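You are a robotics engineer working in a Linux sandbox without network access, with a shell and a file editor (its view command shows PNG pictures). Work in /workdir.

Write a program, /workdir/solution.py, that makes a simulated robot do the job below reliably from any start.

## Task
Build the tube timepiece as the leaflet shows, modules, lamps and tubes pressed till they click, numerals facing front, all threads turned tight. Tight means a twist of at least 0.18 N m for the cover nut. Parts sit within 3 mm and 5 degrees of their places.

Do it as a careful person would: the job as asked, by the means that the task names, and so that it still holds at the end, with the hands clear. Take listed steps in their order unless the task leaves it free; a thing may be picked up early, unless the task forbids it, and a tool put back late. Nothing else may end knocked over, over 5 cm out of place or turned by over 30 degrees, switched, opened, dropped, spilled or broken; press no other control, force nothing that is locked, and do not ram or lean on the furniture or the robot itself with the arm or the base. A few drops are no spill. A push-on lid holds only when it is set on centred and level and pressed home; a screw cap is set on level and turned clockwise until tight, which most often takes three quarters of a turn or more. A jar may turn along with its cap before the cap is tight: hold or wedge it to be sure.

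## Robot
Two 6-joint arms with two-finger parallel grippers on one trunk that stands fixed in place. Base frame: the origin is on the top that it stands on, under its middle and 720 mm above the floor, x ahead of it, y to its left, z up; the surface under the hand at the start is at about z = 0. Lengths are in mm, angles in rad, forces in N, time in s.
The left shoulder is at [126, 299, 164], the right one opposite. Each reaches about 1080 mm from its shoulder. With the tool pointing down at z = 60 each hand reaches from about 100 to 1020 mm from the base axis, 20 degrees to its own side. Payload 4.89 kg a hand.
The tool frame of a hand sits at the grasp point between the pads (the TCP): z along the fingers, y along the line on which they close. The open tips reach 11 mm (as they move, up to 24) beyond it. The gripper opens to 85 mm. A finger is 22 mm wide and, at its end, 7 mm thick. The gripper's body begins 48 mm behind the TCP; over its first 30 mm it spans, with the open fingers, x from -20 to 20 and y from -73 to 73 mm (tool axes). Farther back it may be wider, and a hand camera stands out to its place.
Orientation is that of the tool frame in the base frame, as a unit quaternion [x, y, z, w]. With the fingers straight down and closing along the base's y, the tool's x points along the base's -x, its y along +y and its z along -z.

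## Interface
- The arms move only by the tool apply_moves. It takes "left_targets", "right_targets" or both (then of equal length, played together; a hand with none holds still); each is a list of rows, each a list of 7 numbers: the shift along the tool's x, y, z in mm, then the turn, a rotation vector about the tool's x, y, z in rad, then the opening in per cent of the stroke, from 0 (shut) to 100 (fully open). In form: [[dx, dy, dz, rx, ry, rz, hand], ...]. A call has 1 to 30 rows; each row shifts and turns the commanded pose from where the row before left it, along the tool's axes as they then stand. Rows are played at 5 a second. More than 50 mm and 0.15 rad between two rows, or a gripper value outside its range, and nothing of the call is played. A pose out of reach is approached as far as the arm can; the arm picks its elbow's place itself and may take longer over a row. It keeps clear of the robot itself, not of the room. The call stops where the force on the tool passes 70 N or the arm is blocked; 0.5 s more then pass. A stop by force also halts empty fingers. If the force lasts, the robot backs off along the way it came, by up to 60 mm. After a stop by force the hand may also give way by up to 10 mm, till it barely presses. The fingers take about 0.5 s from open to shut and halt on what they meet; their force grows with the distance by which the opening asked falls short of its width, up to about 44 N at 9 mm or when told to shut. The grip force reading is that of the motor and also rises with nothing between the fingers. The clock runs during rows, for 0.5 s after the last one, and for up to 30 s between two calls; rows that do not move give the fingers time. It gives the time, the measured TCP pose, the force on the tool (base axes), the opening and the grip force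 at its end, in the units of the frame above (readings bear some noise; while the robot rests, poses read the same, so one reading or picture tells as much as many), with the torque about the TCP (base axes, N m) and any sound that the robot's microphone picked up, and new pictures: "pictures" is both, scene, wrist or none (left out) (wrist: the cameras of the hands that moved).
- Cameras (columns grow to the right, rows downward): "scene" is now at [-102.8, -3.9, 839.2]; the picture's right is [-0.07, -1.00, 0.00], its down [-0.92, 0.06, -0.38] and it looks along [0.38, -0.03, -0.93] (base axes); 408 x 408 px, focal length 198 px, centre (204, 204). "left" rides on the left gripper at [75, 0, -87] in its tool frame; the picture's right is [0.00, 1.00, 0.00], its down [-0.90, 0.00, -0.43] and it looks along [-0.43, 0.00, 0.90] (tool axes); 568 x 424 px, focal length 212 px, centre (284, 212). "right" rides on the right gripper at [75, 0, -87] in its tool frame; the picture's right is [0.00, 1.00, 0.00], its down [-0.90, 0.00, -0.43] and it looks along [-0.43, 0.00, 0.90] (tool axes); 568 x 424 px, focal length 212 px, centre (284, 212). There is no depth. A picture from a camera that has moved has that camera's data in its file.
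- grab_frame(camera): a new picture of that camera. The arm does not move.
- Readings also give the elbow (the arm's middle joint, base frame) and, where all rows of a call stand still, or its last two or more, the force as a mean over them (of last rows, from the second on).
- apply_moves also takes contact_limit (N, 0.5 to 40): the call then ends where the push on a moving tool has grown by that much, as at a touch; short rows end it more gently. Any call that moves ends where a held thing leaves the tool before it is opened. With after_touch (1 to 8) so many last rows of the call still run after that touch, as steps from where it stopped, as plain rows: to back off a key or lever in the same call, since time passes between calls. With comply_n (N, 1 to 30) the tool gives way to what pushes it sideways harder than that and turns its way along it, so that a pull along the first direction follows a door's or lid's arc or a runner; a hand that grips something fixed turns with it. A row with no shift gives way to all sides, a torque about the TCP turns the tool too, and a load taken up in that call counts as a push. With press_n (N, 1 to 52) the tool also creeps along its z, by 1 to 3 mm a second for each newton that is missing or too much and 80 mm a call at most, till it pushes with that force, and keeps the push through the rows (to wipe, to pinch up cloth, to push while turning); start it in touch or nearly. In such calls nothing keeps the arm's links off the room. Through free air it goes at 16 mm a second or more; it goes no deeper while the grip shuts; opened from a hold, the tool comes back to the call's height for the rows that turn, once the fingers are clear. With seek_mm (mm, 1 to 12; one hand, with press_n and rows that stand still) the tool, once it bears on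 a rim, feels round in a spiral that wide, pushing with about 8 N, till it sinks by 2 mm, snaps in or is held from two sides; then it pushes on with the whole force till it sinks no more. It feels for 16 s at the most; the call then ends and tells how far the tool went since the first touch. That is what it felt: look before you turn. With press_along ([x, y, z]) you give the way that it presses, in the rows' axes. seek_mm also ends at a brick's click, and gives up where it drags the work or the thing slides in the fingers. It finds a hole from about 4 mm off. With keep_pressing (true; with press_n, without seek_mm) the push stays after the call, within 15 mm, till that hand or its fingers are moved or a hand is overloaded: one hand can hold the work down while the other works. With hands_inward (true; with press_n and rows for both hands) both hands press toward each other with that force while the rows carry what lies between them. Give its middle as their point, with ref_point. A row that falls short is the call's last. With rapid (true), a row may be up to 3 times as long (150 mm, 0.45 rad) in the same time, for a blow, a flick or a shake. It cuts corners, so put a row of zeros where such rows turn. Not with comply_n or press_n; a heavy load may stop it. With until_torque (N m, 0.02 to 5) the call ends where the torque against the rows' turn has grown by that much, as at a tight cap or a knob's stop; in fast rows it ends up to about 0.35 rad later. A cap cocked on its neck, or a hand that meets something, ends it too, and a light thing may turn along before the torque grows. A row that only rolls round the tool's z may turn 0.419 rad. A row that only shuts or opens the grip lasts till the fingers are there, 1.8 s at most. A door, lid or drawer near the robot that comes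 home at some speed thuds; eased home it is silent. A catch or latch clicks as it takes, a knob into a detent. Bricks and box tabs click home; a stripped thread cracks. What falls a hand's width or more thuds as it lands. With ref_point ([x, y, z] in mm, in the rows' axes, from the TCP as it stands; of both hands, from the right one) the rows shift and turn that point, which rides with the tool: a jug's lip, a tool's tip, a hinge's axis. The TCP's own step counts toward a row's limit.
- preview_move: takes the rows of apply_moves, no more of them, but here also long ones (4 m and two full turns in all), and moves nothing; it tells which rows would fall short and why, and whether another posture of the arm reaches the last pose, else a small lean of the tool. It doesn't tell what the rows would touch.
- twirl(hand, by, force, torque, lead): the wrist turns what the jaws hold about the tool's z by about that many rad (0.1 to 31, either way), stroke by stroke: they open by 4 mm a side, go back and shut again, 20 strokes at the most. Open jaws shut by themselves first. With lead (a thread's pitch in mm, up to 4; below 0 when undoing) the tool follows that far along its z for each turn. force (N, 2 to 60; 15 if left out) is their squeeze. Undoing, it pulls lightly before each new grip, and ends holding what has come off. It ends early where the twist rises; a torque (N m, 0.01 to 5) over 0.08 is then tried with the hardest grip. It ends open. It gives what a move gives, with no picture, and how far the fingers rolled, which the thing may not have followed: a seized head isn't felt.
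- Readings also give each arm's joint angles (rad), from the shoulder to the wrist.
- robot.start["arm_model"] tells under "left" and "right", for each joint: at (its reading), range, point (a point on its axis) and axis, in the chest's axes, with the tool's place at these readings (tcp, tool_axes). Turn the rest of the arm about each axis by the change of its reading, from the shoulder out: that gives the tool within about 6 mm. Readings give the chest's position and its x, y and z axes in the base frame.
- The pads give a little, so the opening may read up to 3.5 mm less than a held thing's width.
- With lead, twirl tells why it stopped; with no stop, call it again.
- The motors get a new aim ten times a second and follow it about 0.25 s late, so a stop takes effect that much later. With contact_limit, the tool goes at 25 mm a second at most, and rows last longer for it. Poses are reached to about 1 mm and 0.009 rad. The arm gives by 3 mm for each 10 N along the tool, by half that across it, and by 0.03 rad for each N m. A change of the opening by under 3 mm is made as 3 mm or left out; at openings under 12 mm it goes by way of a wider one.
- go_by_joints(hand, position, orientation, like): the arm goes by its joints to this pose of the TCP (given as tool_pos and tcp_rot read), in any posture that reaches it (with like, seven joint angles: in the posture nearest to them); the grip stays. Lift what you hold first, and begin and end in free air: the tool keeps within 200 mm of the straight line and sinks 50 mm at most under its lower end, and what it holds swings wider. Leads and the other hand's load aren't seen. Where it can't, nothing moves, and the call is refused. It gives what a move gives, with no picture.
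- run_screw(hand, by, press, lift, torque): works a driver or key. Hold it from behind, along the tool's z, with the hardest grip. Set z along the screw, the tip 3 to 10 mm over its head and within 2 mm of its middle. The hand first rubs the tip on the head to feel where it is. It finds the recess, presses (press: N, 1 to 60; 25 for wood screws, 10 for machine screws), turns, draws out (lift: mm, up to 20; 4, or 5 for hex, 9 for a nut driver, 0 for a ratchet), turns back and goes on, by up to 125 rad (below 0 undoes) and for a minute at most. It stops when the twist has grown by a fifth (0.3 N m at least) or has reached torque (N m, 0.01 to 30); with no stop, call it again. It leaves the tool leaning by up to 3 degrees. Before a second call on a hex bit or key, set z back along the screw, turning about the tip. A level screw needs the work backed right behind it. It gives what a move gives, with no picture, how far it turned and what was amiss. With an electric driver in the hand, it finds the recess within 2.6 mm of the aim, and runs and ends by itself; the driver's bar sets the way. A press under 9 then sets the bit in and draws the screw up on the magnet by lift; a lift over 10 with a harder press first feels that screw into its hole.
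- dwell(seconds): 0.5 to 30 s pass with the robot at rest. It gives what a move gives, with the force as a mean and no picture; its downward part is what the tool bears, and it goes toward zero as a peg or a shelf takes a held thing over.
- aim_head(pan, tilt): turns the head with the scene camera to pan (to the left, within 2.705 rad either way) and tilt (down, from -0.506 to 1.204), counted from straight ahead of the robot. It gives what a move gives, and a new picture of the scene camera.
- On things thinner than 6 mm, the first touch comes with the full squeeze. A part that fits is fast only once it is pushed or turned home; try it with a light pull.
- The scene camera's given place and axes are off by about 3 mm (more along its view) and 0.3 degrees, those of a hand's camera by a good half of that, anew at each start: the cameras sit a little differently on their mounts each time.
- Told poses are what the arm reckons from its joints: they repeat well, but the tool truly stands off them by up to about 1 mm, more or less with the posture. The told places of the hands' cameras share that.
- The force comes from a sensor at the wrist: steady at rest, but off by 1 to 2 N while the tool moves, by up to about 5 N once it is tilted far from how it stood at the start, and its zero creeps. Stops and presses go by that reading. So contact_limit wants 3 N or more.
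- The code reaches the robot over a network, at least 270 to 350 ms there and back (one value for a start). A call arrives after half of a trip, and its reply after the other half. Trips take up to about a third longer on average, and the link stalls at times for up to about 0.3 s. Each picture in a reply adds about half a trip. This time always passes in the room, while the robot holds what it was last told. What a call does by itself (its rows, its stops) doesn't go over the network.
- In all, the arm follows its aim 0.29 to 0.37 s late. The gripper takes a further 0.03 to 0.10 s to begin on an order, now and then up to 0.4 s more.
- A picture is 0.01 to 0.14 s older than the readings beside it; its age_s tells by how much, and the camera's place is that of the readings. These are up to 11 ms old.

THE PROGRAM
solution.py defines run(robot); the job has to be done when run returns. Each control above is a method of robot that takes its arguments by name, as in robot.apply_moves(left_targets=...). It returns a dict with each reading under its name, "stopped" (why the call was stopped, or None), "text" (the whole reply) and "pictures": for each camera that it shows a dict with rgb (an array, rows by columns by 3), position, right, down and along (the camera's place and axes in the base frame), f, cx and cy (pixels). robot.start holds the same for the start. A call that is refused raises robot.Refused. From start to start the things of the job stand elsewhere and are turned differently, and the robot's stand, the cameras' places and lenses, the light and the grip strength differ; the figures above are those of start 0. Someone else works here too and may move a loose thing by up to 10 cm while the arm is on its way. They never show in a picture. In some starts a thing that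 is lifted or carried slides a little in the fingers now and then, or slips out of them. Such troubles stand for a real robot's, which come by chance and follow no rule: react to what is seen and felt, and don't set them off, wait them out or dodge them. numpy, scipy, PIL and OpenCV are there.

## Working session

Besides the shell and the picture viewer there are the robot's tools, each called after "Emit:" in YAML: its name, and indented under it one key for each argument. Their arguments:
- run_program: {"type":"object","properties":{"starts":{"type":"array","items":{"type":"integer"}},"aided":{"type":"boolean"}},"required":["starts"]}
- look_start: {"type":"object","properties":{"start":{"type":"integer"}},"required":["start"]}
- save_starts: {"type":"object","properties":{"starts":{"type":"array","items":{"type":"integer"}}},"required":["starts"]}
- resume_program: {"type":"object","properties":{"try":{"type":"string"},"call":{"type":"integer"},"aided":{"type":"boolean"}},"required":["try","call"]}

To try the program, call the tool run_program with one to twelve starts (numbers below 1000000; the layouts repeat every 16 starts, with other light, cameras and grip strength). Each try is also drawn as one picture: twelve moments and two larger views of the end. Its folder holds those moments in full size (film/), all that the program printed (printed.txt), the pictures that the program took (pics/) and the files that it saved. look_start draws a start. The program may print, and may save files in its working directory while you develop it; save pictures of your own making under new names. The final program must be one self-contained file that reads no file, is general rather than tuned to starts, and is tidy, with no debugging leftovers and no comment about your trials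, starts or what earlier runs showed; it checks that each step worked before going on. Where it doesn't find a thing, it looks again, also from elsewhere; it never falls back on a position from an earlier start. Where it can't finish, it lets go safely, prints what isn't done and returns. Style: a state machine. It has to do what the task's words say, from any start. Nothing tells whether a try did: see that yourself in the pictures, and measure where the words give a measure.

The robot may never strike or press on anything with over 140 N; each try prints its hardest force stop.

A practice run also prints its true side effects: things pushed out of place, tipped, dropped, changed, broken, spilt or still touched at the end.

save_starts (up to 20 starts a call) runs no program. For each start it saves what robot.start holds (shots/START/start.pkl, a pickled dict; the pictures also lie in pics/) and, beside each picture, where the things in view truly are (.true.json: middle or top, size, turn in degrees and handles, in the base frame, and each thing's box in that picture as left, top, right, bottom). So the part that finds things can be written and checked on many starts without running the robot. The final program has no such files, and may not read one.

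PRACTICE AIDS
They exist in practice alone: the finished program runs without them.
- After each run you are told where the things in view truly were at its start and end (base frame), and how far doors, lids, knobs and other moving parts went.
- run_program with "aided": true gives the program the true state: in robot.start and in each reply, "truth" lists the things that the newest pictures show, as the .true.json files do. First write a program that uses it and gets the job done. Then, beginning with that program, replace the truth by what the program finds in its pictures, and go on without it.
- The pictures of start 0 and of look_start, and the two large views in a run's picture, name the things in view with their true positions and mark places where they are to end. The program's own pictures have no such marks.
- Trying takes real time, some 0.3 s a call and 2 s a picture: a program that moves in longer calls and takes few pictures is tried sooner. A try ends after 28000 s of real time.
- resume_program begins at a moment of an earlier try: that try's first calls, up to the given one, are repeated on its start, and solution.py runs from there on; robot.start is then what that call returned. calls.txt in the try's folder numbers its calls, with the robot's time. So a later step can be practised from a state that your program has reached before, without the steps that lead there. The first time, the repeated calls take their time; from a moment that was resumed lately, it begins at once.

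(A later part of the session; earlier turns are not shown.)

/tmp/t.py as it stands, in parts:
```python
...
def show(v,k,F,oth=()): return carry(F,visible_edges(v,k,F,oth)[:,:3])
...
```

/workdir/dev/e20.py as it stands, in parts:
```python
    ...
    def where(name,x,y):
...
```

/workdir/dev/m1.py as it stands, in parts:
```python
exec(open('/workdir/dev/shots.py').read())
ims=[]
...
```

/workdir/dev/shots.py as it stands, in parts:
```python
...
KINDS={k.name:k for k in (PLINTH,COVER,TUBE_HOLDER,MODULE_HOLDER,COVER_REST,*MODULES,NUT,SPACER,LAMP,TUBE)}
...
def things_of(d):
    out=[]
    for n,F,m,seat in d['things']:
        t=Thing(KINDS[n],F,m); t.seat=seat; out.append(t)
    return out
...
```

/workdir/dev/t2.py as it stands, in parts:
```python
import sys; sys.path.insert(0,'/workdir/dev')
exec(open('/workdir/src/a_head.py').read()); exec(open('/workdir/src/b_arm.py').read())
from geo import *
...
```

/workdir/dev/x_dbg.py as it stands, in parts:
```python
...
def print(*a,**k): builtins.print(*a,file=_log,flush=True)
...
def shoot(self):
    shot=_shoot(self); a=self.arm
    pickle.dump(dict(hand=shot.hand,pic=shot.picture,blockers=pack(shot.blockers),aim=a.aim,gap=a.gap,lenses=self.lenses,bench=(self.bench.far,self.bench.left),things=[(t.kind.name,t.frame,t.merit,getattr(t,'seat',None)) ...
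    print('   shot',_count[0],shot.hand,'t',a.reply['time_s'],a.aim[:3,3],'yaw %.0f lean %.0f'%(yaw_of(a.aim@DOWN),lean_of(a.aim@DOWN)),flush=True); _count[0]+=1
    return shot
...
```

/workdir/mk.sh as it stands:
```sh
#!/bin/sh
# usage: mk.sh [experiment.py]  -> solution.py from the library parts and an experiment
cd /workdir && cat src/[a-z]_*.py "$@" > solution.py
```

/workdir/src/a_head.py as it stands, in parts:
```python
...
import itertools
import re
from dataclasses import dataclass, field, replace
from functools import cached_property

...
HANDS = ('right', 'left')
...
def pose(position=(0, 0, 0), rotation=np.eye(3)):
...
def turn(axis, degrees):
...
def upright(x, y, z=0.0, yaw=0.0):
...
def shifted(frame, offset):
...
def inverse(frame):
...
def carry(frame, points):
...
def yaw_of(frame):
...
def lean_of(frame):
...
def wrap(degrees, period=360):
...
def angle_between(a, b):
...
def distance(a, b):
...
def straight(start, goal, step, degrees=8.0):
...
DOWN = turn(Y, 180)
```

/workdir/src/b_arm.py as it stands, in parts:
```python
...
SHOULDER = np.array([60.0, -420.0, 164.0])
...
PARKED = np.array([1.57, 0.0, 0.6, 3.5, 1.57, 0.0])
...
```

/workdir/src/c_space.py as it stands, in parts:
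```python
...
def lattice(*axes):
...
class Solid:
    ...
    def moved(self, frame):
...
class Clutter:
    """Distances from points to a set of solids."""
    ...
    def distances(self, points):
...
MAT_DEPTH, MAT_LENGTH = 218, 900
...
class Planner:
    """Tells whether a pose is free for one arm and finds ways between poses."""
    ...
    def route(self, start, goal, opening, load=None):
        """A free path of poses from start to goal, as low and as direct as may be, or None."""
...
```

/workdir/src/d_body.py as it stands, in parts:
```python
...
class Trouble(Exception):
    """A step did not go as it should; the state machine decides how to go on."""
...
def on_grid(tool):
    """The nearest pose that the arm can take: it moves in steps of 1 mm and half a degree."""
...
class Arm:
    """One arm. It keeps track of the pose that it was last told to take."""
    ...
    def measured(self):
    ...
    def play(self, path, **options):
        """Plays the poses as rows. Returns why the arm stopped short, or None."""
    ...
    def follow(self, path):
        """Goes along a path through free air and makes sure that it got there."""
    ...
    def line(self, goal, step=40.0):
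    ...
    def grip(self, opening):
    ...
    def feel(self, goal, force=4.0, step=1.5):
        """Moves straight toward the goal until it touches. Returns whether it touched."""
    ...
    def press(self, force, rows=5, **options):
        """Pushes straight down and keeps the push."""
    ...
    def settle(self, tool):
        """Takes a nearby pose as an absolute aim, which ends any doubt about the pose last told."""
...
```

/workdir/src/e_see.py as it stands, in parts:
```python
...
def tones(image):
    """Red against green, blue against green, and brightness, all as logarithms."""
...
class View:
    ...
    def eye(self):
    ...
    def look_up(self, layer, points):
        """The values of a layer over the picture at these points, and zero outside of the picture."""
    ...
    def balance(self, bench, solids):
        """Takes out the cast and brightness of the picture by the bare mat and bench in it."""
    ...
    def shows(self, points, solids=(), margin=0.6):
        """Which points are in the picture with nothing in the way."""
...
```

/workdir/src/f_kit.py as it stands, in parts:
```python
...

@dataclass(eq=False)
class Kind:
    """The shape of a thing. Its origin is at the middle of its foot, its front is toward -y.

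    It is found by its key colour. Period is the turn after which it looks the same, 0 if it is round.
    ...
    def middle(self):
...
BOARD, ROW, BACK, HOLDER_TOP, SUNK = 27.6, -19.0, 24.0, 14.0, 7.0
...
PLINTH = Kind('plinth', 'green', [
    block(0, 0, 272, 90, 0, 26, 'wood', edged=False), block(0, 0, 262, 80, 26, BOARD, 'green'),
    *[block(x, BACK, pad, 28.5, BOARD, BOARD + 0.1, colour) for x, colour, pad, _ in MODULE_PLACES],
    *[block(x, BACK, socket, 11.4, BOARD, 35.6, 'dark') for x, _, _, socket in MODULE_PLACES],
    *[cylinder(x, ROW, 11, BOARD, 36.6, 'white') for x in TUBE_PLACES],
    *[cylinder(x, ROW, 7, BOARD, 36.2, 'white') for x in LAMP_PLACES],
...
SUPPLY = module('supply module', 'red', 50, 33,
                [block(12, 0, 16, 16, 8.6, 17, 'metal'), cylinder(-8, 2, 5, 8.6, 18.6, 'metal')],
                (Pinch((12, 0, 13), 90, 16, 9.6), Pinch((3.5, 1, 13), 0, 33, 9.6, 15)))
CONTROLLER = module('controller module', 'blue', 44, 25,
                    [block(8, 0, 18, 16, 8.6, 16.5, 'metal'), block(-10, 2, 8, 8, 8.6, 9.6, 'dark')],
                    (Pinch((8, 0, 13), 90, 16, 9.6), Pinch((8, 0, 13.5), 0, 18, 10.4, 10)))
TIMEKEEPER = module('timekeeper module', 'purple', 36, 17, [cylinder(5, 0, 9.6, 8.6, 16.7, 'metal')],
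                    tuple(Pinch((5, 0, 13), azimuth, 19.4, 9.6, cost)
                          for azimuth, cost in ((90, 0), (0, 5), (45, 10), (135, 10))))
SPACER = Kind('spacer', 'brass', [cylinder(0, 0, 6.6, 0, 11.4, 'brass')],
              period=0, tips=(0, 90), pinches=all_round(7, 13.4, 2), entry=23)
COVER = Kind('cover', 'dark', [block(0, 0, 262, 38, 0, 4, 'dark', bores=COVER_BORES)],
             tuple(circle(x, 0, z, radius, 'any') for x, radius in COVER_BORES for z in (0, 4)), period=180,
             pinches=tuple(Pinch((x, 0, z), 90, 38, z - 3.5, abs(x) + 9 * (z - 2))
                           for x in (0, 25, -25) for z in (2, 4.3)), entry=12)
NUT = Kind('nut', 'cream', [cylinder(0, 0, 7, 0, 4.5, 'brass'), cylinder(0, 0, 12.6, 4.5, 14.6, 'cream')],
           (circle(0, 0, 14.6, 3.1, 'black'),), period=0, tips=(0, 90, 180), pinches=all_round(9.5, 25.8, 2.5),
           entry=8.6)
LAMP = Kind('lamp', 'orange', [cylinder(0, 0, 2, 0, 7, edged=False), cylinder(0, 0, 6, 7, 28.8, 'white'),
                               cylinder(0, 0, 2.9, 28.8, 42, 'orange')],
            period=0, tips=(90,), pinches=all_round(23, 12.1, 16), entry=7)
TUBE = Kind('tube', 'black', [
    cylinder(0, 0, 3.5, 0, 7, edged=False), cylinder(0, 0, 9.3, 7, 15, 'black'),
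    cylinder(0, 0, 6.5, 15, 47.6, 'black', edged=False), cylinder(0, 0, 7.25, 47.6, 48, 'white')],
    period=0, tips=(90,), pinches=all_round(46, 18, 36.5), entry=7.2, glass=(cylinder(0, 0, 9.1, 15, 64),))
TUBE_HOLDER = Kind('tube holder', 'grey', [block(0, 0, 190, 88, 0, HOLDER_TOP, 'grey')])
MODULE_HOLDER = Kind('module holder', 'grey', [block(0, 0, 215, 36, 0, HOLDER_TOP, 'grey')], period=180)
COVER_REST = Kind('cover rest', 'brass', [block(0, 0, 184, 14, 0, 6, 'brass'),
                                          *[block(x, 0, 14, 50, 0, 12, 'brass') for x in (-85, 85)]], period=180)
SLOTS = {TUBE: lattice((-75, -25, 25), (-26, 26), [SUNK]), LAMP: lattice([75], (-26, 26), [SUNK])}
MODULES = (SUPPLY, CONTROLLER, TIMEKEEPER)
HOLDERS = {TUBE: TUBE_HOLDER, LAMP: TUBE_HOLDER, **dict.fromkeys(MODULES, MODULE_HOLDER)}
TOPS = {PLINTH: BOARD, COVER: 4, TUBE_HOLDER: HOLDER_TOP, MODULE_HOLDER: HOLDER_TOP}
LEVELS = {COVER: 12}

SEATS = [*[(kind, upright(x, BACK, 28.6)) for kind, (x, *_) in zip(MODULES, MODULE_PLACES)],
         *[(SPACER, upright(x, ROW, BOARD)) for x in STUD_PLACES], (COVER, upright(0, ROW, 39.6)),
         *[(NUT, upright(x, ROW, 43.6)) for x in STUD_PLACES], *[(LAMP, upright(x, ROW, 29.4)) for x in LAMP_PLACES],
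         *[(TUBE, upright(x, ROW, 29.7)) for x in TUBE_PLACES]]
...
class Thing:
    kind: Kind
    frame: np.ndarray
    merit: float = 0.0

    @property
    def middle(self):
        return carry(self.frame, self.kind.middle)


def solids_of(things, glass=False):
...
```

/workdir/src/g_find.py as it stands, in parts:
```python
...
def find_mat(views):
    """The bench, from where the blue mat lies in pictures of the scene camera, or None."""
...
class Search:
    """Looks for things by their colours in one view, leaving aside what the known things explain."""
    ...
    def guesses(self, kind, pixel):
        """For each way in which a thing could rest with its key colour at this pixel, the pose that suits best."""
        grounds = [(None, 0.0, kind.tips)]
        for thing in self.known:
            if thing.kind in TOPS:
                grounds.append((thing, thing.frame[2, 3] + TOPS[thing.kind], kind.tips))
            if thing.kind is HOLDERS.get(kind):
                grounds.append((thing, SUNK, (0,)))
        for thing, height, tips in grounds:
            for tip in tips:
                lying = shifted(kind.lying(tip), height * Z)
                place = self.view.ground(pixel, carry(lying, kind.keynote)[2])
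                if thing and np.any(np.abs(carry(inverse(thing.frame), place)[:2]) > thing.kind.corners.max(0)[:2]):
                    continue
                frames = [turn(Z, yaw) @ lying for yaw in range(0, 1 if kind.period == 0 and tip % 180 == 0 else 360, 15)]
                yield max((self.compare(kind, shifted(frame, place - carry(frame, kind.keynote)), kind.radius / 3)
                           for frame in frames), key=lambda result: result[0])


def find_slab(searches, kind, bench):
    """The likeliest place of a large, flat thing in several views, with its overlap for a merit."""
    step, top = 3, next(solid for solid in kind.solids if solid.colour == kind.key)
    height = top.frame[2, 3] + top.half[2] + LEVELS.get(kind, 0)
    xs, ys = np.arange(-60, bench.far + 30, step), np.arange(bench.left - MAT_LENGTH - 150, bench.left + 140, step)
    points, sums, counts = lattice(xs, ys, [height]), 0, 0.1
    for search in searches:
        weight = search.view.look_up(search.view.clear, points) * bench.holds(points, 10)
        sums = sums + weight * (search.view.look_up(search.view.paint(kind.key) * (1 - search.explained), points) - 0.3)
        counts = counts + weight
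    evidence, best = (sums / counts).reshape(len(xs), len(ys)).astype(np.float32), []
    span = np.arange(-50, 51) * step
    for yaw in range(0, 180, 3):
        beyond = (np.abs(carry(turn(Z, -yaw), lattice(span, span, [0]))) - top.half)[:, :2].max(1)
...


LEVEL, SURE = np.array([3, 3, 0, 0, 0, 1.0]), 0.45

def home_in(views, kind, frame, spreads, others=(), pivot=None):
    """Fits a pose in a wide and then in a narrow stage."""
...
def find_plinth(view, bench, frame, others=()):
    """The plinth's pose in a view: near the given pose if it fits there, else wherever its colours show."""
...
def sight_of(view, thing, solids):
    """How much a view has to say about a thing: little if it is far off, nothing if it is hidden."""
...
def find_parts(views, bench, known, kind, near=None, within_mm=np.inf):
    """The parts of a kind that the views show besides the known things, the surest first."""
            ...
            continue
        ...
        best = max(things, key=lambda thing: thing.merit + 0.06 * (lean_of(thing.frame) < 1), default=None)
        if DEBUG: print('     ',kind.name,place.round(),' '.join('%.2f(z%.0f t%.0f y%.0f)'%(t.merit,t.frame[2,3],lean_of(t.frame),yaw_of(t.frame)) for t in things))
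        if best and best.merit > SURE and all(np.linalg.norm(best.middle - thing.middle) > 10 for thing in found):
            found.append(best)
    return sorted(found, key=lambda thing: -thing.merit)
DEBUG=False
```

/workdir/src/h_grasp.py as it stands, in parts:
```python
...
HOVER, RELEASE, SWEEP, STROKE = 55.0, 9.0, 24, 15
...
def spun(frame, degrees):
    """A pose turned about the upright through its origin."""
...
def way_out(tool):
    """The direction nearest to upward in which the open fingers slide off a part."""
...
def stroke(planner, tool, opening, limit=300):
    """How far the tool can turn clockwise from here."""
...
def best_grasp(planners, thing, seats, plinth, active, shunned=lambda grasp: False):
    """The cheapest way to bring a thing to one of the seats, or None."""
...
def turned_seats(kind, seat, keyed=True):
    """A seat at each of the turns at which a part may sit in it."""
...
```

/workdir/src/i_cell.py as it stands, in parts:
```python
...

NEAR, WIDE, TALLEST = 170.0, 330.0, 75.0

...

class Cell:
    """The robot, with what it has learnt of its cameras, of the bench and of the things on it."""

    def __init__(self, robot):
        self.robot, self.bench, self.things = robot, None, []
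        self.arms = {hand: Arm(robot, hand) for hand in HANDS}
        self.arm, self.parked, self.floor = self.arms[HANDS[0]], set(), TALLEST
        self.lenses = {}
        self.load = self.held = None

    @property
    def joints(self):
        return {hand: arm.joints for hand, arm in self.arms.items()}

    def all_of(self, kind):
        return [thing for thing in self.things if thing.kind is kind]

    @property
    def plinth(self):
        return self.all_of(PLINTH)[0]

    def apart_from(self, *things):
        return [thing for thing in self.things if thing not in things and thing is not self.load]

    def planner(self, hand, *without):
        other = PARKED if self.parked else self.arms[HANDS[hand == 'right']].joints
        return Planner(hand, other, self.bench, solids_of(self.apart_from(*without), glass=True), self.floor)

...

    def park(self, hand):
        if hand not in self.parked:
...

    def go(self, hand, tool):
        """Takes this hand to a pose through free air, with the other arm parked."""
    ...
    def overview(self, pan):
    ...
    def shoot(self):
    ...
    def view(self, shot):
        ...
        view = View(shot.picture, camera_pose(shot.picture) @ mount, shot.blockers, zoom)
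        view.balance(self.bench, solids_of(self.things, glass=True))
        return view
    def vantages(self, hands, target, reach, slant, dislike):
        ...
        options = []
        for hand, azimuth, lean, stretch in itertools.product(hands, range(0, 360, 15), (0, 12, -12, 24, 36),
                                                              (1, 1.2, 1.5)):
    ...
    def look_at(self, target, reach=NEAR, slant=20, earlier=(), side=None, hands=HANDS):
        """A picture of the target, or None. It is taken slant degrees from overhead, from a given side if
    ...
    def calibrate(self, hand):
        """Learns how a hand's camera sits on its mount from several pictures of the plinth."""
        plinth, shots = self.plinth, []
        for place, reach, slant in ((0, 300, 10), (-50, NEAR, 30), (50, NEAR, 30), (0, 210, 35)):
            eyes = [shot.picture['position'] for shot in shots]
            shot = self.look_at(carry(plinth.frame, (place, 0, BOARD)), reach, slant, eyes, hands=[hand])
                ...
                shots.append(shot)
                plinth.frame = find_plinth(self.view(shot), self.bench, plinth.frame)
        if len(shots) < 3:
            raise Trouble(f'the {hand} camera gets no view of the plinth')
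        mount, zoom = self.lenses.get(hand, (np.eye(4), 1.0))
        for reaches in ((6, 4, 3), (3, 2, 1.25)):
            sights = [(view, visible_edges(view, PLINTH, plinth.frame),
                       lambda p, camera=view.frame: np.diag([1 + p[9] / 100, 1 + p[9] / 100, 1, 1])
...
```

```bash
cd /workdir && python - <<'E'
p='src/f_kit.py'; s=open(p).read()
s=s.replace('''    merit: float = 0.0

    @property''','''    merit: float = 0.0
    seated: bool = False

    @property''')
s=s.replace('''SLOTS = {TUBE: lattice((-75, -25, 25), (-26, 26), [SUNK]), LAMP: lattice([75], (-26, 26), [SUNK])}
MODULES = (SUPPLY, CONTROLLER, TIMEKEEPER)
HOLDERS = {TUBE: TUBE_HOLDER, LAMP: TUBE_HOLDER, **dict.fromkeys(MODULES, MODULE_HOLDER)}
TOPS = {PLINTH: BOARD, COVER: 4, TUBE_HOLDER: HOLDER_TOP, MODULE_HOLDER: HOLDER_TOP}
LEVELS = {COVER: 12}
''','''SLOTS = {TUBE: lattice((-75, -25, 25), (-26, 26), [SUNK]), LAMP: lattice([75], (-26, 26), [SUNK]),
         SUPPLY: [(73, 0, SUNK)], CONTROLLER: [(3, 0, SUNK)], TIMEKEEPER: [(-75, 0, SUNK)]}
MODULES = (SUPPLY, CONTROLLER, TIMEKEEPER)
TOPS = {PLINTH: BOARD, COVER: 4, TUBE_HOLDER: HOLDER_TOP, MODULE_HOLDER: HOLDER_TOP}
REST_TOP = 12.0
''')
s=s.replace('''

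@dataclass(eq=False)
class Thing''','''KIT = Counter(kind for kind, _ in SEATS)


@dataclass(eq=False)
class Thing''')
open(p,'w').write(s)
p='src/a_head.py'; s=open(p).read()
s=s.replace("import re\n","import re\nfrom collections import Counter\n")
open(p,'w').write(s)
p='src/g_find.py'; s=open(p).read()
s=s.replace('''        grounds = [(None, 0.0, kind.tips)]
        for thing in self.known:
            if thing.kind in TOPS:
                grounds.append((thing, thing.frame[2, 3] + TOPS[thing.kind], kind.tips))
            if thing.kind is HOLDERS.get(kind):
                grounds.append((thing, SUNK, (0,)))
''','''        grounds = [(None, 0.0, kind.tips)] + [(None, SUNK, (0,))] * (kind in SLOTS)
        grounds += [(thing, thing.frame[2, 3] + TOPS[thing.kind], kind.tips) for thing in self.known if thing.kind in TOPS]
''')
s=s.replace("def find_slab(searches, kind, bench):","def find_slab(searches, kind, bench, level=0.0):").replace("LEVELS.get(kind, 0)","level")
s=s.replace("        if DEBUG: print('     ',kind.name,place.round(),' '.join('%.2f(z%.0f t%.0f y%.0f)'%(t.merit,t.frame[2,3],lean_of(t.frame),yaw_of(t.frame)) for t in things))\n","        if DEBUG and things: print('     ',kind.name,place.round(),' '.join('%.2f(z%.0f t%.0f y%.0f)'%(t.merit,t.frame[2,3],lean_of(t.frame),yaw_of(t.frame)) for t in things))\n")
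s=s.replace("DEBUG=False\n",'''

def read_mark(view, frame, solids):
    """A tube's pose turned so that its white mark is at its front, or None if the view does not show the mark."""
    angles = np.arange(0, 360, 3)
    out = np.column_stack([np.sin(np.radians(angles)), -np.cos(np.radians(angles)), 0 * angles])
    ring = carry(frame, 9.6 * out + 11 * Z)
    rays = view.eye - ring
    facing = (out @ frame[:3, :3].T * rays).sum(1) / np.linalg.norm(rays, axis=1)
    seen = (facing > 0.15) & (facing > 0.4 * facing.max()) & view.shows(ring, solids)
    light = np.mean([view.look_up(view.tones[..., 2], ring + rise * frame[:3, 2]) for rise in (-0.7, 0.7)], axis=0)
    light = ndimage.uniform_filter1d(light, 5, mode='wrap')
    peak = np.where(seen, light - np.maximum(np.roll(light, 8), np.roll(light, -8)), 0)
    if DEBUG: print('      mark %.2f at %d'%(peak.max(),yaw_of(frame)+angles[peak.argmax()]))
    return frame @ turn(Z, angles[peak.argmax()]) if peak.max() > 0.45 else None
DEBUG=True
''')
open(p,'w').write(s)
E
cat > src/h2_chart.py <<'E'


class Chart:
    """What is known of the bench and of the things on it."""

    def __init__(self, bench):
        self.bench, self.things, self.floor = bench, [], TALLEST
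        self.load = self.held = None

    def all_of(self, kind):
        return [thing for thing in self.things if thing.kind is kind]

    def loose(self, *kinds):
        return [thing for thing in self.apart_from() if thing.kind in kinds and not thing.seated]

    def apart_from(self, *things):
        return [thing for thing in self.things if thing not in things and thing is not self.load]

    @property
    def plinth(self):
        return self.all_of(PLINTH)[0]

    def searches(self, views, *without):
        return [Search(view, self.bench, self.apart_from(*without)) for view in views]

    def judge(self, views, thing, free=False):
        return judge(self.searches(views, thing), thing.kind, thing.frame, solids_of(self.apart_from(thing)), free)

    def measure_plinth(self, view, in_the_way=()):
        """Brings the plinth, with all that sits on it, to where a view shows it."""
        plinth = self.plinth
        solids = [*solids_of(self.apart_from(plinth), glass=True), *in_the_way]
        frame = find_plinth(view, self.bench, upright(*plinth.frame[:2, 3], 0, yaw_of(plinth.frame)), solids)
        change = frame @ inverse(plinth.frame)
        for thing in self.things:
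            if thing.seated or thing is plinth:
                thing.frame = change @ thing.frame

    def find_slab(self, views, kind, levels=(0,)):
        searches = self.searches(views)
        found = [self.judge(views, find_slab(searches, kind, self.bench, level)) for level in levels]
        return [thing for thing in sorted(found, key=lambda thing: -thing.merit)[:1] if thing.merit > SURE]

    def find_tube_holder(self, views):
        """The holder, turned so that the tubes in it stand at their end."""
        def tubes_at_end(frame):
            return sum(self.judge(views, Thing(TUBE, frame @ pose(slot))).merit for slot in SLOTS[TUBE][:2])

        return [Thing(TUBE_HOLDER, max(holder.frame, spun(holder.frame, 180), key=tubes_at_end))
                for holder in self.find_slab(views, TUBE_HOLDER)]

    def find(self, views, kind, near=None, within_mm=np.inf):
        """Things of a kind that the views show and that are not on the chart."""
        if kind is COVER:
            return self.find_slab(views, COVER, (REST_TOP, 0))
        if kind is TUBE:
            slots = [holder.frame @ pose(slot) for holder in self.all_of(TUBE_HOLDER) for slot in SLOTS[TUBE]]
            tubes = [self.judge(views, Thing(TUBE, slot)) for slot in slots
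                     if all(distance(slot, tube.frame) > 20 for tube in self.all_of(TUBE))]
            return [tube for tube in tubes if tube.merit > 0.4]
        return find_parts(views, self.bench, self.apart_from(), kind, near, within_mm)

    def revise(self, views):
        """Forgets the loose parts that the views show to be gone, and notes the missing things that they show."""
        for thing in self.loose(*KIT):
            if max(sight_of(view, thing, solids_of(self.apart_from(thing))) for view in views) > 0.5:
                if self.judge(views, thing).merit < 0.28:
                    print(f'the {thing.kind.name} is no longer where it was')
                    self.things.remove(thing)
        if not self.all_of(TUBE_HOLDER):
            self.things += self.find_tube_holder(views)
        for kind in (COVER, TUBE, *MODULES, NUT, LAMP, SPACER):
            missing = KIT[kind] - len(self.all_of(kind))
            for thing in self.find(views, kind)[:missing] if missing else ():
                self.note(thing)

    def note(self, thing):
        """Puts a part on the chart, and with it what it rests in."""
        self.things.append(thing)
        if thing.kind is COVER and thing.frame[2, 3] > REST_TOP / 2 and not self.all_of(COVER_REST):
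            self.things.append(Thing(COVER_REST, shifted(thing.frame, -REST_TOP * Z)))
        if thing.kind in MODULES and abs(thing.frame[2, 3] - SUNK) < 1 and not self.all_of(MODULE_HOLDER):
            self.things.append(Thing(MODULE_HOLDER, thing.frame @ inverse(pose(SLOTS[thing.kind][0]))))
E
git init -q . 2>/dev/null; mv src/i_cell.py src/j_cell.py; mv src/h2_chart.py src/i_chart.py
python - <<'E'
p='/workdir/src/j_cell.py'; s=open(p).read()
a=s.index("class Cell:"); b=s.index("    def park(self")
s=s[:a]+'''class Cell:
    """The robot, with what it has learnt of its cameras and of the bench."""

    def __init__(self, robot):
        self.robot, self.chart, self.lenses = robot, None, {}
        self.arms = {hand: Arm(robot, hand) for hand in HANDS}
        self.arm, self.parked = self.arms[HANDS[0]], set()

    @property
    def joints(self):
        return {hand: arm.joints for hand, arm in self.arms.items()}

    def planner(self, hand, *without):
        other = PARKED if self.parked else self.arms[HANDS[hand == 'right']].joints
        solids = solids_of(self.chart.apart_from(*without), glass=True)
        return Planner(hand, other, self.chart.bench, solids, self.chart.floor)

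    def travel(self, arm, tool):
        load = carry(self.chart.held, self.chart.load.kind.points) if self.chart.load else None
        planner = self.planner(arm.hand)
        escape = planner.escape(arm.aim, arm.opening, load)
        path = planner.route([arm.aim, *escape][-1], tool, arm.opening, load)
        if path is None:
            raise Trouble(f'no free way for the {arm.hand} arm')
        arm.follow(escape + path)

'''+s[b:]
s=s.replace("view.balance(self.bench, solids_of(self.things, glass=True))","view.balance(self.chart.bench, solids_of(self.chart.things, glass=True))")
s=s.replace("plinth, shots = self.plinth, []","plinth, shots = self.chart.plinth, []").replace("plinth.frame = find_plinth(self.view(shot), self.bench, plinth.frame)","self.chart.measure_plinth(self.view(shot))")
s=s.replace("        mount, zoom = self.lenses.get(hand, (np.eye(4), 1.0))\n        for reaches","        mount, zoom = self.lenses.get(hand, (np.eye(4), 1.0))\n        plinth.frame = upright(*plinth.frame[:2, 3], 0, yaw_of(plinth.frame))\n        for reaches")
s=s.replace("NEAR, WIDE, TALLEST = 170.0, 330.0, 75.0","NEAR, WIDE = 170.0, 330.0").replace("(0, 12, -12, 24, 36)","(0, 12, -12, 24, -20, 36)")
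open(p,'w').write(s)
p='/workdir/src/g_find.py'; s=open(p).read()
s=s.replace("LEVEL, SURE = np.array([3, 3, 0, 0, 0, 1.0]), 0.45","LEVEL, SURE, TALLEST = (3, 3, 0.7, 0, 0, 1), 0.45, 75.0")
open(p,'w').write(s)
p='/workdir/dev/x_dbg.py'; s=open(p).read()
s=s.replace("bench=(self.bench.far,self.bench.left)","bench=(c.bench.far,c.bench.left)").replace("getattr(t,'seat',None)) for t in self.things],load=self.load and self.load.kind.name,held=self.held","t.seated) for t in c.things],load=c.load and c.things.index(c.load),held=c.held").replace("a=self.arm\n","a=self.arm; c=self.chart\n")
open(p,'w').write(s)
p='/workdir/dev/shots.py'; s=open(p).read()
s=s.replace("t=Thing(KINDS[n],F,m); t.seat=seat; out.append(t)","out.append(Thing(KINDS[n],F,m,bool(seat)))")
open(p,'w').write(s)
E
cat > src/k_build.py <<'E'


# ---------------------------------------------------------------- the state machine

PECKS = [np.zeros(3), *[reach * carry(turn(Z, angle), X) for reach, step in ((0.9, 60), (1.8, 45))
                        for angle in range(0, 360, step)]]
SNAPPING = (*MODULES, LAMP, TUBE)
TIGHT = 0.28


def aim_for(held, place, level=False):
    """The pose on the arm's grid that brings a held part to a place. A slight lean makes up for the grid."""
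    tool = place @ inverse(held)
    if level:
        turned = turn(Z, yaw_of(tool @ DOWN)) @ DOWN
        return on_grid(shifted(turned, place[:3, 3] - carry(turned, held[:3, 3])))
    point, lever = np.round(tool[:3, 3]), place[:3, 3] - tool[:3, 3]
    lean = np.cross(lever, (tool[:3, 3] - point) * (1, 1, 0)) / (lever @ lever)
    return pose(point, Rotation.from_rotvec(lean).as_matrix() @ tool[:3, :3])


class Builder:
    """Each state is a method that does one step and returns the next state."""

    def __init__(self, robot):
        self.cell = Cell(robot)
        self.open = list(range(len(SEATS)))
        self.thing = self.grasp = self.seat = self.hint = None
        self.troubles = 0

    @property
    def arm(self):
        return self.cell.arm

    @property
    def chart(self):
        return self.cell.chart

    @property
    def kind(self):
        return SEATS[self.open[0]][0]

    @property
    def place(self):
        """Where the part in hand is to go: on its seat, or on a spot where it is set down to be taken anew."""
        return self.grasp.seat if self.seat is None else self.chart.plinth.frame @ self.grasp.seat

    @property
    def height(self):
        """How far the part in hand is above its place."""
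        return (self.arm.measured @ self.chart.held - self.place)[2, 3]

    def run(self):
        state = self.prepare
        while state:
            try:
                state = state()
            except (Trouble, self.cell.robot.Refused) as trouble:
                print(f'{state.__name__}: {trouble}')
                self.troubles += 1
                state = self.recover if self.troubles < 8 else None if state == self.give_up else self.give_up
        if self.open:
            print('Not done:', ', '.join(SEATS[seat][0].name for seat in self.open))

    # Finding the kit

    def prepare(self):
        """Stands both arms up, and finds the bench and the plinth with the scene camera."""
        cell = self.cell
        bench = find_mat([cell.overview(0.0)]) or find_mat([cell.overview(pan) for pan in (-0.6, 0.6)])
        if bench is None:
            raise Trouble('the mat does not show')
        cell.chart = Chart(bench)
        for hand in HANDS:
            cell.park(hand)
        view = cell.overview(0.0)
        cell.chart.bench = bench = find_mat([view]) or bench
        view.balance(bench, [])
        cell.chart.things.append(find_slab([Search(view, bench, [])], PLINTH, bench))
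        return self.survey

    def survey(self):
        """Calibrates both hand cameras on the plinth and charts the bench."""
        bench, shots = self.chart.bench, []
        for hand in ('left', 'right'):
            shots += self.cell.calibrate(hand)
            for y in bench.left - 110 - 260 * np.arange(4):
                if (y > 0) == (hand == 'left'):
                    shots.append(self.cell.look_at((bench.far - 170, y, 0), WIDE, 10, hands=[hand]))
        self.chart.revise([self.cell.view(shot) for shot in shots if shot])
        self.chart.floor = 0
        return self.choose

    def choose(self):
        """Picks the next part in the leaflet's order."""
        if not self.open:
            return self.finish
        loose = self.chart.loose(self.kind)
        if not loose:
            return self.search
        self.thing = min(loose, key=lambda thing: thing.middle[0])
        return self.locate

    def search(self):
        """Looks for a missing part: round where it was last seen, then all over the bench."""
        bench, eyes = self.chart.bench, []
        hint = self.chart.plinth.middle if self.hint is None else self.hint
        spots = lattice((130, bench.far - 110), bench.left - 50 - 180 * np.arange(6), [0])
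        for spot in [hint * (1, 1, 0)] * 2 + sorted(spots, key=lambda spot: np.linalg.norm(spot - hint)):
            shot = self.cell.look_at(spot, 240, 20, eyes)
            if shot:
                eyes.append(shot.picture['position'])
                self.chart.revise([self.cell.view(shot)])
                if self.chart.loose(self.kind):
                    return self.choose
        raise Trouble(f'no {self.kind.name} is to be seen')

    def locate(self):
        """Measures from two sides how the chosen part lies."""
        chart, thing, views = self.chart, self.thing, []
        self.hint = thing.middle
        if thing.kind is TUBE:
            return self.read_tube
        for _ in range(2):
            shot = self.cell.look_at(thing.middle, NEAR, 28, [view.eye for view in views])
            views += [self.cell.view(shot)] if shot else []
        if not views:
            raise Trouble(f'no view of the {thing.kind.name}')
        chart.things.remove(thing)
        found = chart.find(views, thing.kind, thing.middle, 40)
        if found:
            self.thing = min(found, key=lambda other: np.linalg.norm(other.middle - thing.middle))
            if thing.kind in MODULES:
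                free = chart.judge(views, self.thing, free=True)
                self.thing = free if angle_between(free.frame, self.thing.frame) > 3 else self.thing
            chart.note(self.thing)
        chart.revise(views)
        return self.plan if self.thing in chart.things else self.choose

    def read_tube(self):
        """Measures where the chosen tube stands and which way its numeral faces."""
        chart, tube = self.chart, self.thing
        for side in yaw_of(tube.frame) - 90 + np.array([0, 50, -50, 110, -110, 180]):
            shot = self.cell.look_at(carry(tube.frame, 11 * Z), NEAR, 42, side=side)
            if shot:
                view = self.cell.view(shot)
                chart.revise([view])
                if tube not in chart.things:
                    return self.choose
                frame = read_mark(view, chart.judge([view], tube).frame, solids_of(chart.apart_from(tube), glass=True))
                if frame is not None:
                    tube.frame = frame
                    return self.plan
        raise Trouble('the mark on the tube does not show')

    # Taking a part

    def plan(self):
        """Chooses hand, hold and seat. A part that no hold brings to its seat is first set down elsewhere."""
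        thing, plinth = self.thing, self.chart.plinth.frame
        planners = {hand: self.cell.planner(hand, thing) for hand in HANDS}
        seats = {seat: plinth @ SEATS[seat][1] for seat in self.open if SEATS[seat][0] is thing.kind}
        self.grasp = best_grasp(planners, thing, sum((turned_seats(thing.kind, frame) for frame in seats.values()), []),
                                plinth, self.arm.hand)
        if self.grasp:
            self.seat = min(seats, key=lambda seat: distance(seats[seat], self.grasp.seat))
            self.grasp.seat = inverse(plinth) @ self.grasp.seat
        else:
            self.seat = None
            self.grasp = best_grasp(planners, thing, turned_seats(thing.kind, self.spare_spot(), keyed=False), None,
                                    self.arm.hand)
        if not self.grasp:
            raise Trouble(f'no way to take the {thing.kind.name}')
        return self.fetch

    def spare_spot(self):
        """A free place near the chosen part at which an upright hand can take it."""
        thing, bench = self.thing, self.chart.bench
        spots = lattice(np.arange(160, bench.far - 70, 15), np.arange(bench.left - MAT_LENGTH, bench.left, 15), [0])
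        room = np.minimum(Clutter(solids_of(self.chart.apart_from(thing))).distances(spots + 10 * Z), 55)
        from_arms = np.hypot(spots[:, 0] - SHOULDER[0], np.abs(spots[:, 1]) + SHOULDER[1])
        cost = np.linalg.norm(spots - thing.middle, axis=1) - 20 * room - 20 * np.minimum(from_arms, 300)
        return pose(spots[np.argmin(cost)])

    def fetch(self):
        """Looks once more from right above the part, takes it and lifts it."""
        cell, thing, grasp = self.cell, self.thing, self.grasp
        tool = thing.frame @ inverse(grasp.held)
        way = way_out(tool)
        cell.arms[grasp.hand].opening = grasp.opening
        cell.go(grasp.hand, shifted(tool, HOVER * way))
        seen = self.chart.judge([cell.view(cell.shoot())], thing)
        print('      hover',seen.merit,(seen.frame-thing.frame)[:3,3],angle_between(seen.frame,thing.frame))
        if seen.merit < 0.4:
            raise Trouble(f'the {thing.kind.name} is not as it was')
        thing.frame = seen.frame
        tool = thing.frame @ inverse(grasp.held)
        self.arm.line(on_grid(shifted(tool, 24 * way)))
        self.arm.settle(self.arm.aim)
        if self.arm.feel(on_grid(tool), 6, 4):
            raise Trouble(f'the fingers met something on their way to the {thing.kind.name}')
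        if abs(self.arm.grip(0) - grasp.pinch.width) > 2.5:
            raise Trouble(f'the fingers did not close on the {thing.kind.name}')
        self.chart.load = thing
        self.chart.held = pose(carry(inverse(self.arm.aim), tool[:3, 3]) * (1, 0, 1)) @ grasp.held
        if self.arm.feel(shifted(self.arm.aim, 12 * Z), 12, 4):
            raise Trouble(f'the {thing.kind.name} does not come free')
        self.arm.line(shifted(self.arm.aim, (HOVER - 12) * Z))
        return self.align

    # Setting it in

    def measure_load(self, view):
        """Measures how the part sits in the fingers."""
        chart, tool, kind = self.chart, self.arm.aim, self.thing.kind
        frame = tool @ chart.held
        pivot = pose(carry(frame, self.grasp.pinch.point), tool[:3, :3])
        spreads = (2, 0.3, 0.7, 0.2, 2, 0.3 if kind.period else 0)
        seen, share = home_in([view], kind, frame, spreads, pivot=pivot)
        print('      load %.2f'%share,(inverse(tool)@seen-chart.held)[:3,3],np.degrees(Rotation.from_matrix((inverse(tool)@seen@inverse(chart.held))[:3,:3]).as_rotvec()),'gap',self.arm.gap)
        if share < 0.3:
            raise Trouble(f'the {kind.name} does not show in the fingers')
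        chart.held = inverse(tool) @ seen

    def align(self):
        """Carries the part over its place, and corrects the hand until one picture shows the two in line."""
        cell, chart, kind = self.cell, self.chart, self.thing.kind
        cell.go(self.arm.hand, aim_for(chart.held, shifted(self.place, HOVER * Z), kind is NUT and self.seat is not None))
        for attempt in range(5):
            view = cell.view(cell.shoot())
            self.measure_load(view)
            if self.seat is None:
                return self.set_down
            chart.measure_plinth(view, [solid.moved(self.arm.aim @ chart.held) for solid in (*kind.solids, *kind.glass)])
            ends = np.outer((1, -1), X) * (kind.radius - 10) * (kind.period > 0)
            miss = np.abs(carry(self.arm.aim @ chart.held, ends) - carry(self.place, ends))[:, :2].max()
            tool = aim_for(chart.held, shifted(self.place, (kind.entry + 5) * Z), kind is NUT)
            print('      miss %.2f'%miss,chart.plinth.frame[:3,3],'%.2f'%yaw_of(chart.plinth.frame))
            if attempt and (miss < 0.3 + 0.1 * attempt or np.allclose(tool, self.arm.aim, atol=0.004)):
                break
            if distance(tool, self.arm.aim) > HOVER:
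                return self.align
            if self.arm.feel(tool, 6, 8):
                raise Trouble(f'the {kind.name} met something above its seat')
            self.arm.settle(tool)
        return self.set_in

    def set_down(self):
        """Lowers the part till it stands on the spare spot."""
        self.arm.line(aim_for(self.chart.held, shifted(self.place, 8 * Z)))
        self.arm.feel(shifted(self.arm.aim, -14 * Z))
        return self.release

    def set_in(self):
        """Feels for the socket: at the place that was seen, then round it."""
        arm, kind = self.arm, self.thing.kind
        arm.heard, rim, aligned = '', -np.inf, arm.aim
        for offset in [2.5 * arm.aim[:3, 1]] * (kind is NUT) + PECKS:
            above = aim_for(self.chart.held, shifted(self.place, offset + (kind.entry + 3) * Z), kind is NUT)
            if offset.any() or kind is NUT:
                arm.line(above)
                arm.settle(above)
            arm.feel(shifted(arm.aim, -(self.height + 1.5) * Z))
            if self.height > 3:
                arm.press(5)
            if kind is TUBE and 3 < self.height < kind.entry - 0.7:
                self.find_keyway()
            print('      peck',offset,'height %.1f'%self.height,arm.force,arm.heard)
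            if self.height < 3 or kind is NUT and self.height < rim - 1.3:
                return self.screw if kind is NUT else self.press_home
            rim = max(rim, self.height)
            arm.line(above)
        raise Trouble(f'the {kind.name} does not go in')

    def turn_under_push(self, degrees, step, **options):
        """Turns the hand counterclockwise while it pushes lightly. Returns whether the twist stopped it."""
        arm = self.arm
        count = max(1, round(abs(degrees) / step))
        stop = arm.play([spun(arm.aim, degrees * row / count) for row in range(1, count + 1)], press_n=4,
                        press_along=(-arm.aim[2, :3]).tolist(), **options)
        arm.aim = shifted(arm.aim, ((arm.measured - arm.aim)[2, 3] - arm.GIVE * max(arm.force[2], 0)) * Z)
        return bool(stop)

    def find_keyway(self):
        """Turns the tube to and fro till its key drops in."""
        for degrees in (SWEEP, -2 * SWEEP):
            self.turn_under_push(degrees, 3, until_torque=0.08)
            if self.height < 3:
                return

    def press_home(self):
        """Presses the part down; one that snaps in, ever harder till it clicks."""
        arm, kind = self.arm, self.thing.kind
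        for force in (16, 23, 30, 38, 46) if kind in SNAPPING else (6,):
            arm.press(force)
            print('      press',force,'height %.1f'%self.height,arm.force,arm.heard)
            if 'snap' in arm.heard:
                break
        arm.press(3)
        if kind in SNAPPING and 'snap' not in arm.heard:
            raise Trouble(f'the {kind.name} does not click')
        return self.face_front if kind is TUBE else self.release

    def face_front(self):
        """Feels for both ends of the tube's play in its keyway and leaves it midway."""
        arm, ends = self.arm, []
        start = arm.aim
        for sign in (1, -1):
            arm.play(straight(arm.aim, spun(start, sign * 30), 5, 1.0), until_torque=0.06)
            ends.append(wrap(yaw_of(arm.measured @ inverse(start))))
        print('      ends',np.round(ends,1))
        if not 12 < ends[0] - ends[1] < 36:
            raise Trouble('the tube does not turn in its keyway as it should')
        arm.follow(straight(arm.aim, spun(start, np.mean(ends)), 5, 3))
        arm.settle(arm.aim)
        return self.release

    def screw(self):
        """Turns the nut down, stroke by stroke, till it is tight."""
        arm = self.arm
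        start, opening = on_grid(arm.aim), self.grasp.pinch.width + RELEASE
        span = stroke(self.cell.planner(arm.hand), start, opening)
        for _ in range(3300 // span + 2):
            slack = arm.twist
            if self.turn_under_push(-span, 15, until_torque=0.1):
                for _ in range(12):
                    print('      twist %.2f'%(arm.twist-slack),'height %.1f'%self.height)
                    if abs(arm.twist - slack) > TIGHT:
                        if self.height > 2.5:
                            raise Trouble('the nut jams before it is down')
                        return self.release
                    self.turn_under_push(-4, 2)
            print('      stroke',span,'height %.1f'%self.height,arm.force,arm.twist)
            level = arm.measured[2, 3]
            arm.grip(opening)
            back = wrap(yaw_of(start @ inverse(arm.aim)) - 170) + 170
            arm.play([spun(arm.aim, back * share) for share in np.linspace(0, 1, int(back / 22) + 2)[1:]])
            arm.settle(pose((*start[:2, 3], round(level)), start[:3, :3]))
            if abs(arm.grip(0) - self.grasp.pinch.width) > 2.5:
                raise Trouble('the nut came off its stud')
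        raise Trouble('the nut does not get tight')

    def release(self):
        """Opens the fingers and draws them off the part."""
        arm, thing = self.arm, self.thing
        thing.frame, thing.seated = self.place, self.seat is not None
        self.chart.load = None
        arm.grip(self.grasp.pinch.width + RELEASE)
        arm.line(on_grid(shifted(arm.aim, HOVER * way_out(arm.aim))))
        arm.settle(arm.aim)
        return self.check if thing.seated else self.locate

    def check(self):
        """Makes sure by a picture that the part has stayed on its seat."""
        view = self.cell.view(self.cell.shoot())
        self.chart.measure_plinth(view)
        seen = self.chart.judge([view], self.thing)
        print('      check %.2f'%seen.merit,(seen.frame-self.thing.frame)[:3,3])
        self.open.remove(self.seat)
        self.troubles = 0
        return self.choose

    # Ending, well or not

    def recover(self):
        """Gets the hand clear and takes the work up again where it can."""
        arm, chart = self.arm, self.chart
        if chart is None or chart.floor:
            return self.prepare
        if chart.load and arm.gap < self.grasp.pinch.width - 4:
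            self.hint = (arm.measured @ chart.held)[:3, 3]
            chart.things.remove(chart.load)
            chart.load = None
        if not chart.load and arm.opening == 0:
            arm.grip(self.grasp.opening)
        if arm.aim[2, 3] < 130:
            arm.feel(on_grid(shifted(arm.aim, 45 * Z)), 10, 4)
        arm.settle(on_grid(arm.aim))
        return self.align if chart.load else self.choose

    def finish(self):
        self.cell.park(self.arm.hand)
        return None

    def give_up(self):
        return None


def run(robot):
    Builder(robot).run()
E
cat >> dev/x_dbg.py <<'E'
def _trace(name):
    f=getattr(Builder,name)
    def g(self):
        t0=time.process_time()
        try: return f(self)
        finally:
            th=self.thing; x=''
            if name in('survey',): x='; '.join('%s %s y%.0f t%.0f m%.2f'%(t.kind.name[:8],t.frame[:3,3].round(),yaw_of(t.frame),lean_of(t.frame),t.merit) for t in self.chart.things)
            if name in('locate','read_tube'): x='%s %s y%.0f t%.0f m%.2f'%(th.kind.name,th.frame[:3,3],yaw_of(th.frame),lean_of(th.frame),th.merit)
            if name=='plan' and self.grasp: G=self.grasp; x='%s seat %s cost %.0f lean %.0f/%.0f open %.0f'%(G.hand,self.seat,G.cost,lean_of(th.frame@inverse(G.held)@DOWN),lean_of(self.place@inverse(G.held)@DOWN),G.opening)
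            if name!='choose': print('['+name+']','t',self.arm.reply['time_s'],'call',_calls[0],'cpu %.1f'%(time.process_time()-t0),x)
    g.__name__=name; setattr(Builder,name,g)
for _n in 'prepare survey choose search locate read_tube plan fetch align set_down set_in press_home face_front screw release check recover finish give_up'.split(): _trace(_n)
_calls=[0]
class Spy:
    def __init__(s,r): s.r=r; s.start=r.start; s.Refused=r.Refused
    def __getattr__(s,n):
        def f(**k):
            _calls[0]+=1; rep=getattr(s.r,n)(**k); t=rep['text']
            if n!='preview_move' and (rep.get('stopped') and 'force on the tool changed' not in rep['stopped'] or 'heard' in t): print('      !',n,_calls[0],rep.get('stopped'),re.findall(r'heard: (.*)',t))
            return rep
        return f
def run(robot):
    try: Builder(Spy(robot)).run()
    except Exception: print(traceback.format_exc()); builtins.print(traceback.format_exc()[-600:])
E
./mk.sh dev/x_dbg.py && python -c "import solution"; rm -f log.txt
```

```text
(no output)
```

Emit:
run_program:
  starts: [16,25]

```text
start 16: the program ran to its end; ended at 694 s after 431 calls; force stops 0; side effects: tc supply is still touched; picture: runs/035_start16/film.png
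truly, at the start (base frame, mm): clock plinth middle [188.0, 87.0, 26.0], turned -124.0 degrees; cover spacer middle [312.0, -278.0, 6.0], turned 169.0 degrees; cover spacer middle [289.0, -324.0, 6.0], turned -17.0 degrees; clock cover middle [374.0, 40.0, 14.0], turned -92.0 degrees; supply module middle [257.0, -478.0, 10.0], turned 91.0 degrees; controller module middle [405.0, -255.0, 16.0], turned -92.0 degrees; timekeeper module middle [408.0, -178.0, 16.0], turned -92.0 degrees; cover nut middle [242.0, -156.0, 8.0], turned -41.0 degrees; cover nut middle [310.0, -215.0, 8.0], turned 75.0 degrees; digit tube middle [307.0, 423.0, 39.0], turned -91.0 degrees; digit tube middle [359.0, 422.0, 39.0], turned -56.0 degrees; digit tube middle [306.0, 373.0, 39.0], turned -111.0 degrees; digit tube middle [358.0, 372.0, 39.0], turned -81.0 degrees; digit tube middle [305.0, 323.0, 39.0], turned -131.0 degrees; digit tube middle [357.0, 322.0, 39.0], turned -76.0 degrees; dot lamp middle [304.0, 273.0, 29.0], turned -91.0 degrees
truly, at the end (base frame, mm): clock plinth middle [194.0, 85.0, 26.0], turned -124.0 degrees; clock cover middle [374.0, 40.0, 14.0], turned -92.0 degrees; supply module middle [256.0, 135.0, 92.0], turned -124.0 degrees; controller module middle [405.0, -255.0, 16.0], turned -92.0 degrees; timekeeper module middle [408.0, -178.0, 16.0], turned -92.0 degrees; dot lamp middle [356.0, 272.0, 29.0], turned -91.0 degrees; cover rest middle [374.0, 40.0, 6.0], turned -92.0 degrees; tube holder middle [331.0, 348.0, 7.0], turned -91.0 degrees; leaflet middle [539.0, -50.0, 133.0], turned -90.0 degrees; leaflet middle [541.0, 395.0, 133.0], turned 90.0 degrees; module holder middle [405.0, -252.0, 7.0], turned -92.0 degrees

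start 25: the program ran to its end; ended at 850 s after 503 calls; force stops 0; side effects: tc supply is still touched; picture: runs/035_start25/film.png
truly, at the start (base frame, mm): clock plinth middle [171.0, -100.0, 26.0], turned 63.0 degrees; cover spacer middle [312.0, 65.0, 6.0], turned -127.0 degrees; clock cover middle [402.0, 20.0, 14.0], turned -90.0 degrees; supply module middle [405.0, -338.0, 17.0], turned -90.0 degrees; controller module middle [405.0, -268.0, 16.0], turned -90.0 degrees; timekeeper module middle [405.0, -190.0, 16.0], turned -90.0 degrees; cover nut middle [349.0, -331.0, 8.0], turned -14.0 degrees; cover nut middle [331.0, -206.0, 8.0], turned -64.0 degrees; digit tube middle [287.0, 322.0, 39.0], turned -38.0 degrees; digit tube middle [301.0, 274.0, 39.0], turned -63.0 degrees; digit tube middle [266.0, 211.0, 39.0], turned -113.0 degrees; digit tube middle [316.0, 226.0, 39.0], turned -58.0 degrees; dot lamp middle [281.0, 163.0, 29.0], turned -73.0 degrees; dot lamp middle [331.0, 178.0, 29.0], turned -73.0 degrees; leaflet middle [539.0, -50.0, 133.0], turned -90.0 degrees; leaflet middle [541.0, 395.0, 133.0], turned 90.0 degrees
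truly, at the end (base frame, mm): clock plinth middle [175.0, -103.0, 26.0], turned 66.0 degrees; cover spacer middle [254.0, 100.0, 6.0], turned -76.0 degrees; cover spacer middle [312.0, 65.0, 6.0], turned -127.0 degrees; clock cover middle [402.0, 20.0, 14.0], turned -90.0 degrees; supply module middle [122.0, -161.0, 93.0], turned 66.0 degrees; controller module middle [405.0, -268.0, 16.0], turned -90.0 degrees; timekeeper module middle [405.0, -190.0, 16.0], turned -90.0 degrees; digit tube middle [237.0, 306.0, 39.0], turned -73.0 degrees; digit tube middle [287.0, 322.0, 39.0], turned -38.0 degrees; digit tube middle [252.0, 259.0, 39.0], turned -93.0 degrees; digit tube middle [301.0, 274.0, 39.0], turned -63.0 degrees; digit tube middle [266.0, 211.0, 39.0], turned -113.0 degrees; digit tube middle [316.0, 226.0, 39.0], turned -58.0 degrees; dot lamp middle [281.0, 163.0, 29.0], turned -73.0 degrees; dot lamp middle [331.0, 178.0, 29.0], turned -73.0 degrees; module holder middle [405.0, -265.0, 7.0], turned -90.0 degrees
```

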